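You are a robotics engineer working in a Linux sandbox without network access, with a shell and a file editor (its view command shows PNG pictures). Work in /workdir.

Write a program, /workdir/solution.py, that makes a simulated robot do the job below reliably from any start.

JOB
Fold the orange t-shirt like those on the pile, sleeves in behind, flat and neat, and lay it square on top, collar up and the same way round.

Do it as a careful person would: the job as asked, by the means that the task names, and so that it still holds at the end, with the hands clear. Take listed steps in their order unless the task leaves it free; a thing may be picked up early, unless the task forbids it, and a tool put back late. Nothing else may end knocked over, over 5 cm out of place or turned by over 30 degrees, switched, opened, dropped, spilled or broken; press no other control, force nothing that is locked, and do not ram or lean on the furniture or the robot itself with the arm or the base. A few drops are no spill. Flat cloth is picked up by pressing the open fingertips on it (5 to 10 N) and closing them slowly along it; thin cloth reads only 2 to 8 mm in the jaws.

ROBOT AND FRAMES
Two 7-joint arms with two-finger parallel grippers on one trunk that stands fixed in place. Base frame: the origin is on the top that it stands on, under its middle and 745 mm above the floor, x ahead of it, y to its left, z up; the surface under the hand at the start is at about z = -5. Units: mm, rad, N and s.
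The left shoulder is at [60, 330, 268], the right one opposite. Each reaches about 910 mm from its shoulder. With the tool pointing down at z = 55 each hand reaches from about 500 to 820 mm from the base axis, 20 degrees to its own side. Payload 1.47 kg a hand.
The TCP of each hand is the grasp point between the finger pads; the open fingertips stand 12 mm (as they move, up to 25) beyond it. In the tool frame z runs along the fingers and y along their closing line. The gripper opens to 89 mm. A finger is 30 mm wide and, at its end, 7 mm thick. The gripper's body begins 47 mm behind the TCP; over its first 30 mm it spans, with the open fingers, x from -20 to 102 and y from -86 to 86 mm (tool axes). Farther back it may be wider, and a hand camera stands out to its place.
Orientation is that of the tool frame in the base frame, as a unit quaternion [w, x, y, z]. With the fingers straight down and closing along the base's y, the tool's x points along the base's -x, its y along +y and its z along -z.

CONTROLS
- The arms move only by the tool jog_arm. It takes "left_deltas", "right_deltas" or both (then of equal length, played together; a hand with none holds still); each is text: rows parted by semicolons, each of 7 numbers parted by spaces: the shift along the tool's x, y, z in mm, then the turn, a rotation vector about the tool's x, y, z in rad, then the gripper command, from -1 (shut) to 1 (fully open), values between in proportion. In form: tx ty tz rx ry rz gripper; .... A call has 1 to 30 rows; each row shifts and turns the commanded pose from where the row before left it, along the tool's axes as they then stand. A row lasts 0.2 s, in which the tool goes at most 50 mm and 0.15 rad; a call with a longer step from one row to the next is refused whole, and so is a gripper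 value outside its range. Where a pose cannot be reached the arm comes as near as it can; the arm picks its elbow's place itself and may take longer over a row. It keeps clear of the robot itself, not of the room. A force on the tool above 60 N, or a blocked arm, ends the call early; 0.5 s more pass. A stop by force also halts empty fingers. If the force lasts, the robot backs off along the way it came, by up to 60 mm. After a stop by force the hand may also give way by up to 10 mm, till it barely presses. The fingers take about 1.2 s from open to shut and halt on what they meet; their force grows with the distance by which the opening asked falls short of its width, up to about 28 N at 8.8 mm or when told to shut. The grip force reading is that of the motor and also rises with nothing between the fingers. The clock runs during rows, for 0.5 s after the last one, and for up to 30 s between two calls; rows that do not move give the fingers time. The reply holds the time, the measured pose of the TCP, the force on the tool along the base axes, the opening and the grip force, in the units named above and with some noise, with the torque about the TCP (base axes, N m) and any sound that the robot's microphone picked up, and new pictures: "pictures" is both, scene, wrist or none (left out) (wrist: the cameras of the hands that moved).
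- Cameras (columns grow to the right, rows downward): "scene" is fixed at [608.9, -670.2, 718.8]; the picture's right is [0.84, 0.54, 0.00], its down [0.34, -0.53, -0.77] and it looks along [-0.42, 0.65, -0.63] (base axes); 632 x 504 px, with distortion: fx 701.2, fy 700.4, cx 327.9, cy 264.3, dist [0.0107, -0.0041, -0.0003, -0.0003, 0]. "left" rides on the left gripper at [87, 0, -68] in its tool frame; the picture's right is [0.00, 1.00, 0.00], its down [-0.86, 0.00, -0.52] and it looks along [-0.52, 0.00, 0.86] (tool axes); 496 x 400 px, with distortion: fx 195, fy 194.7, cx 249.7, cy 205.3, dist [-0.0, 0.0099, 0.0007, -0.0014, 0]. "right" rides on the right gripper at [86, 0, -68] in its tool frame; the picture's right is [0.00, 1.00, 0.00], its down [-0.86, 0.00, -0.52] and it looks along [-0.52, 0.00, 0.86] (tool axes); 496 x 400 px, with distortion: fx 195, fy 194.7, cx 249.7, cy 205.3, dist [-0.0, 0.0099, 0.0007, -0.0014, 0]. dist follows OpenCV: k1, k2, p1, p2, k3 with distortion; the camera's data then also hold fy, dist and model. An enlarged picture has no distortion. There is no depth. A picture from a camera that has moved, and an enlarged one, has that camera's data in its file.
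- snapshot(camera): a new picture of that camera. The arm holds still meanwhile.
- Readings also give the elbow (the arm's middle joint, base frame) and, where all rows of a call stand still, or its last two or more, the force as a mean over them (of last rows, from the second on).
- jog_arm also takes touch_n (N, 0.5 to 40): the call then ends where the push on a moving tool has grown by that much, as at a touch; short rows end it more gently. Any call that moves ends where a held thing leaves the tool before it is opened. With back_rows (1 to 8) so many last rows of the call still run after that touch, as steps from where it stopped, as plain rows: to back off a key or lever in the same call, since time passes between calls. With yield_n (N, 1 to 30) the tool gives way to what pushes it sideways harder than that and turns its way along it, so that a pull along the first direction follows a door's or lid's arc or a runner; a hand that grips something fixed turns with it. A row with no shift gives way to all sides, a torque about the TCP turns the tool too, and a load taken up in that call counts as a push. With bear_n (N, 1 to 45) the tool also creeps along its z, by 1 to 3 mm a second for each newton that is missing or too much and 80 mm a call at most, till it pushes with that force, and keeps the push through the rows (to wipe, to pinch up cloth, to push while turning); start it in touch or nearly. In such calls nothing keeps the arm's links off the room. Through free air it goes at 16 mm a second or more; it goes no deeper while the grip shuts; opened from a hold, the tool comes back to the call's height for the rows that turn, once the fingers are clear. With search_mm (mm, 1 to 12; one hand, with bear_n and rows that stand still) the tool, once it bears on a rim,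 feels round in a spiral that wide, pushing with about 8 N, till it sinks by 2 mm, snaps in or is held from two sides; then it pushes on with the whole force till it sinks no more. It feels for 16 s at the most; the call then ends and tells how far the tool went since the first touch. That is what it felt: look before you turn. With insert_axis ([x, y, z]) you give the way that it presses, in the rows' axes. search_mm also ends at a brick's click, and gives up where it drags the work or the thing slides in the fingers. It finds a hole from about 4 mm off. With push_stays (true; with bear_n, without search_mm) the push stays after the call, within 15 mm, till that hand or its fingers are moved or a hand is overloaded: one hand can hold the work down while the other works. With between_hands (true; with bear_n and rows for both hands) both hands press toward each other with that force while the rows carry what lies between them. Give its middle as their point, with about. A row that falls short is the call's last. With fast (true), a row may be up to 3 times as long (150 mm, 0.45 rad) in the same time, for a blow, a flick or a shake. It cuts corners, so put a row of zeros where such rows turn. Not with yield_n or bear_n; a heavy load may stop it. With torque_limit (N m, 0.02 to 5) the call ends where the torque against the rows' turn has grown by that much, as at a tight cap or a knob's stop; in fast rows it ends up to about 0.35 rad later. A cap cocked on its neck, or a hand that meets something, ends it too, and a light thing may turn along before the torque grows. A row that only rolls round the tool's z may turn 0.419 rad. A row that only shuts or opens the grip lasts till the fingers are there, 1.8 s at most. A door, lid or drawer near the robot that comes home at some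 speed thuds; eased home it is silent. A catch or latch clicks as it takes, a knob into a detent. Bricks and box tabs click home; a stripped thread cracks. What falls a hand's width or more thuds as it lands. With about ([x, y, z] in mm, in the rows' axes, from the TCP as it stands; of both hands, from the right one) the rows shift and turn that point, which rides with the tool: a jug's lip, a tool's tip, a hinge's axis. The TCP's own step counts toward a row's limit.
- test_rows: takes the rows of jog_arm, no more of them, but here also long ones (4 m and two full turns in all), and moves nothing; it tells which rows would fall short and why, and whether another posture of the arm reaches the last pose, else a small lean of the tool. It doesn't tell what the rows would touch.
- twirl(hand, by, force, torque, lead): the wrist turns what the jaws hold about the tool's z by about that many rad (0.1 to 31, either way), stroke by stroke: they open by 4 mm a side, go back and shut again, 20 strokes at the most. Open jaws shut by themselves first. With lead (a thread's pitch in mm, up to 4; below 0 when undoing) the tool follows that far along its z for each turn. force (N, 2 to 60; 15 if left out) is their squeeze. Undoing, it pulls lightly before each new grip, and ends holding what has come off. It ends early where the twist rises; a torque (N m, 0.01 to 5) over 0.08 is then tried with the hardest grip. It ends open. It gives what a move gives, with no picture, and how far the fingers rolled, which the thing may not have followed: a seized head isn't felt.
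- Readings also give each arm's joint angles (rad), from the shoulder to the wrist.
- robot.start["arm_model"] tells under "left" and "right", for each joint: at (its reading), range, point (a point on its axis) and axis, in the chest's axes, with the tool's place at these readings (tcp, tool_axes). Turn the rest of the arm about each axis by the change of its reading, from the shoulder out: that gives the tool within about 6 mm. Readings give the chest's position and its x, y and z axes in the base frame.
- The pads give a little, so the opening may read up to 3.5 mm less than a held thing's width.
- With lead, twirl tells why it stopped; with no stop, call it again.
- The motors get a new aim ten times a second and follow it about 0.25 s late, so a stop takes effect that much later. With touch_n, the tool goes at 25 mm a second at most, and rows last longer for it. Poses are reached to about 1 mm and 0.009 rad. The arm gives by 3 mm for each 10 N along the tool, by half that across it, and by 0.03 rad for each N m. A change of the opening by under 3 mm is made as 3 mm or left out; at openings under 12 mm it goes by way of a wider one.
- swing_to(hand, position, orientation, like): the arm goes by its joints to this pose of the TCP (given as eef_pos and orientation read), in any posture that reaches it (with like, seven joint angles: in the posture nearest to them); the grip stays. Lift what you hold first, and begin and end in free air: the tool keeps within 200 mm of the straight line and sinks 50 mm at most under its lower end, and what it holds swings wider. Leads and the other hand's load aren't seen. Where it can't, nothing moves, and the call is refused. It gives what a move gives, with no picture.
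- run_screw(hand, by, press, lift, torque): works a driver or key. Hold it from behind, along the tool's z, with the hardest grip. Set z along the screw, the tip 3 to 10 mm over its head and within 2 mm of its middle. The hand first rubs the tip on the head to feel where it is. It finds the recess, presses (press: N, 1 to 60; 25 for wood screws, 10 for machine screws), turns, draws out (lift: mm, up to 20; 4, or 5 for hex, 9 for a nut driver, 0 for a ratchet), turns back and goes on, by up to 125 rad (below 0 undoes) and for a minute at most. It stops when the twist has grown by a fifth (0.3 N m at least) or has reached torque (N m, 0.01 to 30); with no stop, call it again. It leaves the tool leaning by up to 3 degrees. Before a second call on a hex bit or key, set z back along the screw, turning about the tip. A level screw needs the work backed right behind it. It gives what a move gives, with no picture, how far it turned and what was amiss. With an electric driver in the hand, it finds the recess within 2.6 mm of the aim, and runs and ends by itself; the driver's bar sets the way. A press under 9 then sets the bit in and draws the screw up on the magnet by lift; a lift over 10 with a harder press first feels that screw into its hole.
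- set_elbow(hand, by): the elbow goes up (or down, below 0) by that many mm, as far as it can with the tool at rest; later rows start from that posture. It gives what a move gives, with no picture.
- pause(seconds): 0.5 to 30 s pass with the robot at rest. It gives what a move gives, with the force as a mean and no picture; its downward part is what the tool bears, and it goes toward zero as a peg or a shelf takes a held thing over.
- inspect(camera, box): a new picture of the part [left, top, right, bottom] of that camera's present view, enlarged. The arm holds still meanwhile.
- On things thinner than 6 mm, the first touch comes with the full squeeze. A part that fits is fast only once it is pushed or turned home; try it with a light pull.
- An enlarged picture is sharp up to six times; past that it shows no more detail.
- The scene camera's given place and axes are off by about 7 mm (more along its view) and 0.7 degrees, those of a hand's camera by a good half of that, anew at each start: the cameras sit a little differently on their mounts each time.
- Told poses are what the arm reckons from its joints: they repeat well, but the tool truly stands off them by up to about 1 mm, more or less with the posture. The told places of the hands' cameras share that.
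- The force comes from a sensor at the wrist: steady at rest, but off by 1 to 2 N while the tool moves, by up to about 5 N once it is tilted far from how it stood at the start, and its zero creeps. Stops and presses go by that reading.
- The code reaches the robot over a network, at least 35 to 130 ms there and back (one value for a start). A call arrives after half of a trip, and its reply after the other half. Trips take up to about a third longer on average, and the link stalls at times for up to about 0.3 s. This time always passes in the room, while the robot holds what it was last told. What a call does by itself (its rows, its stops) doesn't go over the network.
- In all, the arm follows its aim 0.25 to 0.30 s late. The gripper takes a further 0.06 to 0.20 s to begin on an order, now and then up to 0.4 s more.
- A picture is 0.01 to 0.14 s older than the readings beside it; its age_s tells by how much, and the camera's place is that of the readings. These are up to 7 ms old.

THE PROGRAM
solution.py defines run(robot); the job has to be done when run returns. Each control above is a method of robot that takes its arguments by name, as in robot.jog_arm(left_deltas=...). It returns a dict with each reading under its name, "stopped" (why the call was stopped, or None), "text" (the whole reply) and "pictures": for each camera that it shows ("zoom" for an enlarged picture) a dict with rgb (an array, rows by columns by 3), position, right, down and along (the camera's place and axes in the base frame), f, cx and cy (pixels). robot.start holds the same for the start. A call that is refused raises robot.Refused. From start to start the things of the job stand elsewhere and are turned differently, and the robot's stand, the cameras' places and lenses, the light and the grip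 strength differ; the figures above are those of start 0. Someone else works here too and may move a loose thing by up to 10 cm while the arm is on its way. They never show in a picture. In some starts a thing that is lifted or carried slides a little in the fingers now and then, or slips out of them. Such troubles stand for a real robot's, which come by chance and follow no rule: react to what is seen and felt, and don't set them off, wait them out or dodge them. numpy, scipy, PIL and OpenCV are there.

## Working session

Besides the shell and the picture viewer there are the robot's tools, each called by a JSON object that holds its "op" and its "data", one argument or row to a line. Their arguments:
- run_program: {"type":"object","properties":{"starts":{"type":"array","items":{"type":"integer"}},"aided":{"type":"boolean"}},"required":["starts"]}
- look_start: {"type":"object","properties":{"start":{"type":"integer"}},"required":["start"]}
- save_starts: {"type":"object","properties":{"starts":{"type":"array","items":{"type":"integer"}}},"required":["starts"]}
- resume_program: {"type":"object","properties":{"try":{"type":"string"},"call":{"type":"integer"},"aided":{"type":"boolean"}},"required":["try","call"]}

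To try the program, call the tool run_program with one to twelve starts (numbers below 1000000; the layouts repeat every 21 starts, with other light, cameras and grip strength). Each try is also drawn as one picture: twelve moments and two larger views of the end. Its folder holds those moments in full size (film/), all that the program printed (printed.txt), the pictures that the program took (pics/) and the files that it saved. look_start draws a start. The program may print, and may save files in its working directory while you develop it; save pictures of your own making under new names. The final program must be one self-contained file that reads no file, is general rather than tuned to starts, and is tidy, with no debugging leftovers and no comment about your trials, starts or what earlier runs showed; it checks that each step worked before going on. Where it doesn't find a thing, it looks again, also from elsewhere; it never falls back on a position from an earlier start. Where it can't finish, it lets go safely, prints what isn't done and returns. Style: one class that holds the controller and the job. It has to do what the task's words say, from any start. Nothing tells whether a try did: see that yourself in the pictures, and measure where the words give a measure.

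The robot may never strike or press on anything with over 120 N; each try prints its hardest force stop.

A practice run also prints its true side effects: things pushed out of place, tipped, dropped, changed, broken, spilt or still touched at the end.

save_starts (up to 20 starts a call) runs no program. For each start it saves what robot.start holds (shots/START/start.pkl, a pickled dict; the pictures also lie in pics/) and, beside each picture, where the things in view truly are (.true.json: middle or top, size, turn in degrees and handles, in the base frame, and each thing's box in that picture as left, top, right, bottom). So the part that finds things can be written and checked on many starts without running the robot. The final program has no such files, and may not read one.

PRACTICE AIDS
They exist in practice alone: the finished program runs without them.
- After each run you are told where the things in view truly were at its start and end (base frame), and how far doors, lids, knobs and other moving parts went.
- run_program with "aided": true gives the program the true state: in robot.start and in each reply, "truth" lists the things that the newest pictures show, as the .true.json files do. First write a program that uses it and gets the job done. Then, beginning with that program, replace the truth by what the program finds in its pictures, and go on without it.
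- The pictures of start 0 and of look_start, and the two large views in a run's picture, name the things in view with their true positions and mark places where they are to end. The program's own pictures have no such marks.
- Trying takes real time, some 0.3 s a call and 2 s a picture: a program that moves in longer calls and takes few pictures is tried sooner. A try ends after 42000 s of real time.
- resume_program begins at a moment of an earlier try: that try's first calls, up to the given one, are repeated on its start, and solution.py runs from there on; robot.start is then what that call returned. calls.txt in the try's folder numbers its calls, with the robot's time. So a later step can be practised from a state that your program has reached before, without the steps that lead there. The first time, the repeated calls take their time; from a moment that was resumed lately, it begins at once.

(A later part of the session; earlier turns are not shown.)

```bash
cd /workdir && cat src/e_job.py src/z_dev.py dev/build.sh dev/exp.py
```

```text
    def see_shirt(self, places, height=4.0):
        """Looks where the shirt should be, and on until all of it shows. Returns the last map."""
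        for _ in range(4):
            cells, warmth = self.look(places, height)
            outline = outline_of(cells, warmth > 0.45)
            if outline is None:
                outline = self.find_shirt(self.survey())
            elif depth_in(cv2.convexHull(places.astype(np.float32)), outline[::5]).min() > -35:
                break
            places = outline + 20 * unit(outline - centroid(outline))
        else:
            raise RuntimeError("the orange shirt does not come into full view")
        inside = depth_in(outline[::4], cells[::4, ::4].reshape(-1, 2)) > 6
        self.shirt = outline
        self.face_up = np.mean(warmth[::4, ::4].ravel()[inside] < 0.2) * area(outline) > 300
        return cells, warmth

    def find_shirt(self, shots):
        places, warmth = self.warmth(shots, np.array([200, 0]), 900, 10)
        outline = outline_of(places, warmth > 0.4)
        if outline is None:
            raise RuntimeError("no orange shirt is in sight")
        return outline

    def see_pile(self):
        """Measures the pile's top shirt; its frame heads toward the collar."""
        for _ in range(4):
            places, warmth = self.look(to_base(self.pile, box(self.pile_half + 25)), self.pile_height - 10)
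            outline = outline_of(places, warmth < -0.3)
            if outline is None:
                self.find_pile(self.survey())
                continue
            pile, half = fit_box(outline, 0)
            shifted = norm(pile[:2] - self.pile[:2])
            pile, half = fit_box(outline, pile[2] + QUARTER * np.argmax(half))
            points = to_frame(pile, outline)
            ends = points[np.abs(points[:, 1]) < 0.7 * half[1], 0]
            neckline_ahead = np.ptp(ends[ends > 0]) > np.ptp(ends[ends < 0])
            self.pile, self.pile_half = pile + (0, 0, 0 if neckline_ahead else np.pi), half + 3
            self.pile_shape = to_frame(self.pile, outline)
            if shifted < 30:
                return
        raise RuntimeError("the pile does not come into full view")

    # ---------------------------------------------------------------- planning

    def site(self, footprint, pairs, rooms, wanted):
        """The frame, heading about as wanted, where a footprint lies freely and the arms have room for their jobs.

        The footprint and the pairs of places that the hands must reach together are given in that frame, and
        rooms yields the room for each job there.
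        """
        frames = mesh(np.arange(0, 680, 20.0), np.arange(-520, 521, 20.0), np.arange(-20, 22) * 0.15).reshape(-1, 1, 3)
        merit = -5 * np.abs(frames[:, 0, 2])
        frames = frames + (0, 0, wanted)
        merit -= 0.02 * norm(to_base(frames[:, 0], footprint.mean(0)) - (380, 0))
        merit += np.minimum(self.clearance(to_base(frames, footprint)).min(1), 0)
        bound = np.full(len(frames), 15.0)
        for pair in pairs:
            spots = to_base(frames, pair)
            left, right = (280 - np.abs(norm(spots - self.shoulder[hand][:2]) - 450) for hand in HANDS)
            reach = np.maximum(np.minimum(left[:, 0], right[:, 1]), np.minimum(left[:, 1], right[:, 0]))
            to_walls = np.min(self.walls[:, 2] - spots @ self.walls[:, :2].T, axis=(1, 2), initial=1e3)
            bound = np.min([bound, reach, to_walls - 60, norm(spots).min(1) - 85], axis=0)
        likely = np.argsort(-merit - 2 * bound)[:5000]
        frames, merit, bound = frames[likely], merit[likely], bound[likely]
        middle = centroid(footprint)
        cover = np.vstack([along_outline(middle + share * (footprint - middle), 35) for share in (1, 0.6, 0.2)])
        merit += np.minimum(self.clearance(to_base(frames, cover)).min(1), 30)
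        spots, found = to_base(frames, np.vstack(pairs)), [(-np.inf, 0)]
        while len(found) < 90 and max(found)[0] < (merit + 2 * bound).max() - 2:
            best, room = np.argmax(merit + 2 * bound), 15
            for left_over in rooms(frames[best, 0]):
                room = min(room, left_over)
                if merit[best] + 2 * room < max(found)[0] - 30:
                    break
            found.append((merit[best] + 2 * room, best))
            bound = np.minimum(bound, max(room, -40) + 0.45 * norm(spots - spots[best]).max(1))
        return frames[max(found)[1], 0]

    def shape(self, folds):
        """The outline that the shirt should have after so many folds, in the frame of its hem."""
        half = self.pile_half[1] - 2
        if folds == 3:
            return along_outline(box((LENGTH / 4, half)) + (LENGTH / 4 - 12, 0), 4)
        outline = along_outline(SHIRT, 4)
        for side in (1, -1)[:folds]:
            outline = along_outline(outline[side * outline[:, 1] < half], 4)
        return outline

    def next_fold(self, folds, frame, outline):
        """The room for the next fold of a shirt that lies in a frame, and the hands' tracks."""
        if folds == 2:
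            return self.choose(fold_down(frame, outline))
        return self.choose(fold_side(frame, outline, (1, -1)[folds] * (self.pile_half[1] - 4)))

    def folding_site(self, arrival):
        """Where the shirt is best folded; arrival gives the tracks that lay it in a frame."""
        def rooms(frame):
            yield self.assign(arrival(frame))[0]
            for folds in range(3):
                yield self.next_fold(folds, frame, self.shape(folds))[0]

        pairs = [CORNERS, CORNERS + (LENGTH + 50, 0), np.array([HEM, SLEEVE]), np.array([HEM, SLEEVE]) * (1, -1)]
        return self.site(SHIRT, pairs, rooms, self.pile[2] + np.pi)

    def staging_site(self, footprint, pair, arrival, onward):
        """Where the shirt is best laid face up, to be turned over from there onto the onward site."""
        def rooms(frame):
            yield self.assign(arrival(frame))[0]
            yield self.assign(hang_by_hem(frame, to_base(frame, CORNERS), onward))[0]

        return self.site(footprint, [CORNERS, pair], rooms, onward[2] + np.pi)

    def tow_routes(self, packet, half):
        """Ways to tow the folded shirt onto the pile: merit, the side that is held, and the shirt's frames."""
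        share = np.linspace(0, 1, 11)[:, None]
        blend = np.hstack([(1 - share) ** 3, 3 * share * (1 - share) ** 2, 3 * share ** 2 * (1 - share), share ** 3])
        least = wrap(self.pile[2] - packet[2])
        bends = [np.zeros(2)] + [length * toward(angle) for length in (120, 260) for angle in (0, 1.2, -1.2, 2.2, -2.2)]
        for side, turn, pull, push, run_up in itertools.product(
                (1, -1), (least, least - np.sign(least) * 2 * np.pi), bends, bends, (0, 70)):
            out, tail = side * QUARTER, np.array([(along, -side * half[1]) for along in (-half[0], 0, half[0])])
            first, last = to_base(packet, tail[1]), to_base(self.pile, tail[1] - (0, side * (6 + run_up)))
            path = blend @ [first, first + turned(pull, packet[2] + out), last - turned(push, self.pile[2] + out), last]
            angles = packet[2] + turn * np.r_[share[:, 0], 1]
            path = np.vstack([path, last + run_up * toward(self.pile[2] + out)])
            frames = np.c_[path - turned(tail[1], angles), angles]
            tails = to_base(frames[:, None], tail)
            steps = turned(np.diff(tails, axis=0), -(angles[1:, None] + angles[:-1, None]) / 2 - out)
            near = self.to_pile(tails).min(1) < 30
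            cover = to_base(frames[1:, None], along_outline(box((half[0], 70)) + tail[1] + (0, 70 * side), 50))
            merit = (2 * min(self.to_stands(cover).min(), self.on_table(tails[1:]).min() + 30, 15)
                     + 0.5 * np.minimum(steps[..., 0], 0).sum() - 0.02 * np.abs(steps).sum()
                     - np.abs(steps[..., 1]).mean(1) @ (0.05 + 0.6 * near[1:]) - abs(turn) * (5 + 40 * near.mean()))
            yield merit, side, frames

    def tow(self, packet, half):
        """The room for the best way to tow the folded shirt onto the pile, and the hand's track."""
        found = []
        for merit, side, frames in sorted(self.tow_routes(packet, half), key=lambda route: -route[0])[:150]:
            if found and max(option[0] for option in found) > merit:
                break
            points = to_frame(packet, self.shirt)
            edge = (side * points[np.abs(points[:, 0] - 10) < 15, 1]).max()
            grip, lift = scoop(side, edge), hoist(side, edge)
            step_up = way((0, 0), self.pile_height + 2, 0)
            tails = to_base(frames[:, None], [(along, -side * half[1]) for along in (-half[0], 0, half[0])])
            climbed = np.clip(1 - self.to_pile(tails).min(1) / 70, 0, 1)
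            goal = np.r_[to_base(self.pile, (0, 7 * side)), frames[-1, 2]]
            track = np.vstack([placed(packet, np.vstack([grip, lift[:-1]])) + self.on_pile(packet[:2]) * step_up,
                               *(placed(frame, lift[-1:]) + share * step_up for frame, share in zip(frames, climbed)),
                               placed(goal, np.vstack([lift[-2::-1], grip[::-1], raised(grip[0], 90)])) + step_up])
            room, tracks = self.assign([track], shares=(1,))
            found.append((merit + 5 * min(room - 15, 0), room, tracks))
        return max(found, key=lambda option: option[0])[1:]

    # ---------------------------------------------------------------- handling cloth

    def on_pile(self, place):
        return self.to_pile(place) < -10

    def reach_for(self, room, tracks):
        if room < -10:
            raise RuntimeError("the arms have no room for the next step")
        self.approach(tracks, 100)
        self.taken = {hand: track[0] for hand, track in tracks.items()}

    def take_hold(self, room, tracks):
        """Pinches the cloth where the tracks begin. Returns the rest of each hand's track."""
        for track in tracks.values():
            track[:2, 2] += self.pile_height * self.on_pile(track[0, :2])
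        self.reach_for(room, tracks)
        empty = list(tracks)
        for wider in (0, 12, 26):
            spots = {hand: tracks[hand][0] + way((0, 0), 0, 0, opening=wider) for hand in empty}
            self.move({hand: [raised(spot, spot[2] + 25), spot] for hand, spot in spots.items()}, step=30)
            self.move({hand: [spot] * 4 + [np.r_[spot[:6], 0]] for hand, spot in spots.items()}, bear_n=7)
            empty = [hand for hand in tracks if not self.holds(hand)]
            if not empty:
                return {hand: track[1:] for hand, track in tracks.items()}
            self.move({hand: release(self.state[hand], (0, 0))[:1] for hand in empty})
        raise RuntimeError("the fingers did not catch the cloth")

    def holds(self, hand):
        return 1.4 < self.reading[hand + "_opening"] < 18

    def let_go(self):
        """Lays what the hands hold back where they took it, opens them and lifts them clear."""
        def try_move(tracks):
            try:
                if tracks:
                    self.move(tracks)
            except RuntimeError as trouble:
                print(f"While letting go: {trouble}.")

        for hand in HANDS:
            if not self.holds(hand):
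                try_move({hand: [np.r_[self.state[hand][:6], max(self.state[hand][6], 40)]]})
        if any(self.holds(hand) for hand in HANDS):
            try_move({hand: [way(spot, spot[2] + (14 if self.holds(hand) else 70), spot[3], spot[4:6],
                                 self.state[hand][6])] for hand, spot in self.taken.items()})
        try_move({hand: [np.r_[state[:6], max(state[6], 40)]] for hand, state in self.state.items()})
        try_move({hand: [raised(state, 150)] for hand, state in self.state.items()})

    def attempt(self, step, *arguments):
        """Runs a step, and lets go safely if it fails. Tells whether it went through."""
        try:
            step(*arguments)
            return True
        except RuntimeError as trouble:
            print(f"Trouble in {step.__name__}: {trouble}.")
            self.let_go()
            return False

    # ---------------------------------------------------------------- the job

    def get_ready(self):
        """Finds the table, the pile and the shirt, and feels the heights of the first two."""
        shots = self.survey()
        self.read_room(shots)
        self.shirt = self.find_shirt(shots)
        places = mesh(np.arange(200, 600, 25.0), np.arange(-400, 401, 25.0)).reshape(-1, 2)
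        free = np.minimum(self.clearance(places), -depth_in(self.shirt, places))
        level = self.touch(places[np.argmax(np.minimum(free, 130) - 0.1 * norm(places - (400, 0)))], 60, -25)
        self.table_z += level
        self.state = {hand: state - way((0, 0), level, 0) for hand, state in self.state.items()}
        self.read_room(shots)
        self.pile_height = self.touch(self.pile[:2], 90, 10)
        self.see_pile()

    def lies_as(self, folds):
        """Whether the shirt, as last seen, lies as it should after so many folds. If so, its frame is kept."""
        shape = self.shape(folds)
        body = shape[np.abs(shape[:, 1]) < HEM[1] + 3]
        guess = self.frame + np.r_[centroid(self.shirt) - to_base(self.frame, centroid(shape)), 0]
        frame = fit_points(body, self.shirt, guess)
        missing = -depth_in(self.shirt, to_base(frame, body)).min()
        surplus = -depth_in(shape, to_frame(frame, self.shirt[::2])).min()
        if missing > 32 or surplus > 25 or self.face_up != (folds == 3):
            return False
        self.frame = frame
        return True

    def trail_out(self, site):
        """Draws the heap out by its most jutting tip. Returns its two ends, the one that was held first."""
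        middle = centroid(self.shirt)
        tip = self.shirt[np.argmax(norm(self.shirt - middle))]
        inward = heading(middle - tip)
        spot = tip + 12 * toward(inward)
        yaw = max((inward + turn for turn in (0, 0.7, -0.7, QUARTER)),
                  key=lambda yaw: min(self.assign([np.array(pinch(spot, yaw, 32))])[0], 20))
        ends = np.array([(440, 0), (10, 0)])

        def pull(lane):
            return self.assign(trail(spot, yaw, lane, wrap(lane[2] - inward - 1.7)))

        def rooms(lane):
            yield pull(lane)[0]
            yield self.choose(hang_by_ends(to_base(lane, ends), site))[0]

        lane = self.site(np.array([(-20, 0), (40, 100), (300, 70), (480, 0), (300, -70), (40, -100)]), [ends], rooms,
                         site[2] + QUARTER)
        self.move(self.take_hold(*pull(lane)))
        self.see_shirt(to_base(lane, box((250, 140)) + (230, 0)))
        held = outermost(self.shirt, toward(lane[2]))
        return [held, self.shirt[np.argmax(norm(self.shirt - held))]]

    def free_hem(self, onward):
        """Hangs the shirt by two tips, and by others in turn, till they are the sleeves and the hem falls free."""
        tips = np.array([(320, 205), (320, -205)])
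        self.frame = site = self.staging_site(np.array([(0, 165), (290, 180), (290, -180), (0, -165)]), tips,
                                              lambda frame: next(hang_by_ends(to_base(frame, tips), frame)), onward)
        ends = self.trail_out(site)
        for exchanged in (1, 0, 1, 0):
            spots = np.array([end + 10 * unit(self.shirt[norm(self.shirt - end) < 40].mean(0) - end) for end in ends])
            self.move(self.take_hold(*self.choose(hang_by_ends(spots, site))))
            self.see_shirt(to_base(site, [(-10, 200), (360, 260), (360, -260), (-10, -200)]))
            if find_hem(self.shirt, site[2]):
                return
            ends = [outermost(self.shirt, toward(site[2] + 1.1 * side)) for side in (1, -1)]
            ends[exchanged] = outermost(self.shirt, -toward(site[2]))
        raise RuntimeError("the hem does not come free")

    def turn_over(self, hem, onward):
        """Lifts the shirt by its hem, shakes the sleeves down and lays it out on its other face."""
        def arrival(frame):
            return hang_by_hem(*hem, frame)

        if self.face_up:
            site = self.folding_site(arrival)
        else:
            site = self.staging_site(SHIRT, CORNERS + (LENGTH + 50, 0), arrival, onward)
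        tracks = self.take_hold(*self.assign(arrival(site)))
        self.frame = site
        self.move({hand: track[:3] for hand, track in tracks.items()})
        self.move({hand: [raised(track[2], 540), track[2]] * 3 for hand, track in tracks.items()},
                  step=130, turn=0.38, fast=True)
        self.move({hand: track[3:] for hand, track in tracks.items()})
        self.see_shirt(to_base(site, SHIRT))

    def spread(self):
        """Brings the shirt to lie flat on its face."""
        onward = self.folding_site(lay_by_hem)
        self.see_shirt(self.shirt, 8)
        for _ in range(8):
            hem = self.frame is not None and find_hem(self.shirt, self.frame[2])
            if not (self.attempt(self.turn_over, hem, onward) if hem else self.attempt(self.free_hem, onward)):
                self.see_shirt(self.shirt, 8)
            elif hem and self.lies_as(0):
                return
        raise RuntimeError("the shirt does not come to lie flat on its face")

    def fold_once(self, folds):
        plan = self.next_fold(folds, self.frame, to_frame(self.frame, self.shirt))
        self.move(self.take_hold(*plan), step=35)

    def fold(self):
        """Folds both sides in, and then the collar half over the hem half."""
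        folds = 0
        for _ in range(6):
            self.attempt(self.fold_once, folds)
            self.see_shirt(to_base(self.frame, self.shape(folds + 1)), (8, 8, 14)[folds])
            if self.lies_as(folds + 1):
                folds += 1
            elif not self.lies_as(folds):
                break
            if folds == 3:
                return
        raise RuntimeError("a fold did not come out neatly")

    def lay_on_pile(self):
        room, tracks = self.tow(*fit_box(self.shirt, self.frame[2] + np.pi))
        self.reach_for(room, tracks)
        (hand, track), = tracks.items()
        shut = np.argmin(track[:, 6]) + 1
        self.move({hand: [raised(track[0], track[0, 2] + 35), *track[:shut]]})
        if not self.holds(hand):
            raise RuntimeError("the fingers did not catch the folded shirt")
        try:
            self.move({hand: track[shut:]}, step=32)
        finally:
            self.frame[2] += self.state[hand][3] - track[0, 3]

    def stack(self):
        """Lays the folded shirt on the pile, and shifts it there till it lies square."""
        self.see_pile()
        for _ in range(4):
            self.attempt(self.lay_on_pile)
            cells, warmth = self.see_shirt(to_base(self.pile, box(self.pile_half + 10)), self.pile_height + 8)
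            rim = outline_of(cells, (warmth > 0.45) | (warmth < -0.3))
            bare = to_frame(self.pile, rim[depth_in(self.shirt, rim) < -8])
            if not self.on_pile(centroid(self.shirt)):
                self.see_shirt(self.shirt, 14)
            elif len(bare) > 30:
                back = fit_points(bare, self.pile_shape, np.zeros(3))
                self.pile = np.r_[to_base(self.pile, to_frame(back, np.zeros(2))), self.pile[2] - back[2]]
            if not self.lies_as(3):
                raise RuntimeError("the folded shirt came undone")
            points = to_frame(self.pile, self.shirt)
            overhang = np.r_[points.max(0) - self.pile_half, -points.min(0) - self.pile_half]
            if -18 < overhang.min() and overhang.max() < 15:
                return
        raise RuntimeError("the folded shirt does not come to lie square on the pile")

    def fold_and_stack(self):
        self.spread()
        self.fold()
        self.stack()

    def do_job(self):
        if not any(self.attempt(self.get_ready) for _ in range(3)):
            print("Not done: the shirt and the pile could not both be found, so nothing is folded.")
        elif not any(self.attempt(self.fold_and_stack) for _ in range(ROUNDS)):
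            print("Not done: the orange shirt does not lie neatly folded on the pile.")
        else:
            print("Done: the orange shirt lies folded on the pile.")


import pickle, os, sys, time, glob, traceback, json
class Tap:
    """counts and logs calls"""
    def __init__(s, robot):
        s.r = robot; s.start = robot.start; s.Refused = robot.Refused; s.n = 0; s.last = robot.start; s.t0 = time.time()
        s.out = open("log.txt", "w")
    def log(s, m): print(f"#{s.n} [{time.time()-s.t0:.0f}s t={s.last.get('t')}] {m}", file=s.out, flush=True)
    def __getattr__(s, name):
        def call(**kw):
            who = "<".join(f.name for f in traceback.extract_stack()[-2:-5:-1])
            s.n += 1
            try: r = getattr(s.r, name)(**kw)
            except s.Refused as e: s.log(f"REFUSED {name} {e}"); raise
            s.last = r
            if "left_joint angles" in r:
                f = lambda v: " ".join(f"{x:.0f}" for x in v)
                sh = [x[x.find("("):] for x in r["text"].split("\n") if "out of reach" in x]
                s.log(f"  {who} {'STOP '+r['stopped'] if r['stopped'] else ''} " + " | ".join(f"{f(r[h+'_eef_pos'])} o={r[h+'_opening']} F={f(r[h+'_contact_force'])} j3={r[h+'_joint angles'][2]:.1f} j5={r[h+'_joint angles'][4]:.1f} j7={r[h+'_joint angles'][6]:.1f}" for h in HANDS) + (f" SHORT {sh}" if sh else ""))
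            return r
        return call
def tstr(r):
    for t in r.get("truth", []):
        if t["name"].startswith("orange"):
            return f"own={np.array(t['own_corners']).astype(int).tolist()} neck={np.array(t['neck']).astype(int).tolist()} open={t['lies_open']} top={t['top_z']}"
class Dev(ShirtFolder):
    k = 0
    def look(s, places, height=4.0, *a, **kw):
        out = super().look(places, height, *a, **kw); r = s.robot.last
        name = next(f.name for f in traceback.extract_stack()[-2::-1] if f.name not in ("see_shirt", "look"))
        s.k += 1; hand = min(HANDS, key=lambda h: norm(s.read_pose(h)[0] - r["pictures"]["zoom"]["position"]))
        pickle.dump(dict(pic=r["pictures"]["zoom"], truth=r.get("truth"), hand=hand, places=places, height=height, n=s.robot.n, t=r.get("t"),
                         state={k: v for k, v in s.__dict__.items() if k not in ("robot", "lens")}), open(f"{s.k:02d}_{name}.pkl", "wb"))
        s.robot.log(f"LOOK {s.k:02d}_{name} z={s.table_z:.1f} {tstr(r)}")
        return out
    def reach_for(s, r, t):
        s.robot.log(f"HOLD room={r:.0f} " + " ".join(f"{h}:{np.round(v[0,:2]).tolist()} yaw={v[0,3]:.1f} tilt={norm(v[-1,4:6]):.2f}" for h, v in t.items()))
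        return super().reach_for(r, t)
    def lies_as(s, folds):
        shape = s.shape(folds); ok = super().lies_as(folds); body = shape[np.abs(shape[:, 1]) < HEM[1] + 3]
        frame = fit_points(body, s.shirt, s.frame + np.r_[centroid(s.shirt) - to_base(s.frame, centroid(shape)), 0])
        s.robot.log(f"LIES {folds} {ok} miss={-depth_in(s.shirt, to_base(frame, body)).min():.0f} sur={-depth_in(shape, to_frame(frame, s.shirt)).min():.0f} up={s.face_up} {frame.round(2)}")
        return ok
    def attempt(s, step, *a):
        def logged(*a):
            try: step(*a)
            except RuntimeError as e: s.robot.log(f"TROUBLE {step.__name__}: {e}"); raise
        logged.__name__ = step.__name__
        if time.time() - s.robot.t0 > LIMIT: raise TimeoutError("dev limit")
        return super().attempt(logged, *a)
LIMIT = 3000
def run(robot):
    tap = Tap(robot); n = int(os.getcwd().split("start")[-1])
    try:
        if robot.start["t"] == 0: s = Exp(tap); s.vary(n); s.do_job()
        else:
            d = pickle.load(open(glob.glob(f"/workdir/runs/{RESUME[n]}*.pkl")[0], "rb"))
            s = Exp.__new__(Exp); s.__dict__.update(d["state"]); s.robot = tap; tap.n = d["n"]
            s.lens = {h: pickle.load(open("/workdir/shots/0/start.pkl", "rb"))["pictures"][h] for h in HANDS}
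            s.resumed(n)
    except Exception as e:
        tap.log("FAILED " + traceback.format_exc()); print("failed:", repr(e)[:150])
#!/bin/bash
cd /workdir; cat src/[a-y]_*.py src/z_dev.py dev/exp.py > solution.py; python3 -m py_compile solution.py; rm -rf __pycache__
RESUME = {}
ROUNDS = 1
class Exp(Dev):
    def vary(s, n): s.n = n
    def do_job(s):
        out = []
        s.travel({"left": way((450, 380), 300, 0, opening=89), "right": way((480, -200), 150, 0, opening=30)})
        for h in HANDS: s.straighten(h)
        for w in (way((330, 330), 330, -1.57, (0, -1.5), 89), way((300, 330), 560, -1.57, (0, -1.7), 89)):
            s.lean = lambda hand, track, steps=0: track
            try: s.move({"left": [w]}, pictures="wrist")
            except RuntimeError as e: print(e)
            out.append(s.reading)
        for w in (way((520, -50), 150, 0, opening=30), way((420, -560), 150, 0, opening=30), way((330, -40), 130, 1.57, opening=30)):
            try: s.move({"left": [s.state["left"]], "right": [w]}, pictures="both")
            except RuntimeError as e: print(e)
            out.append(s.reading)
        pickle.dump(out, open("data.pkl", "wb"))
```

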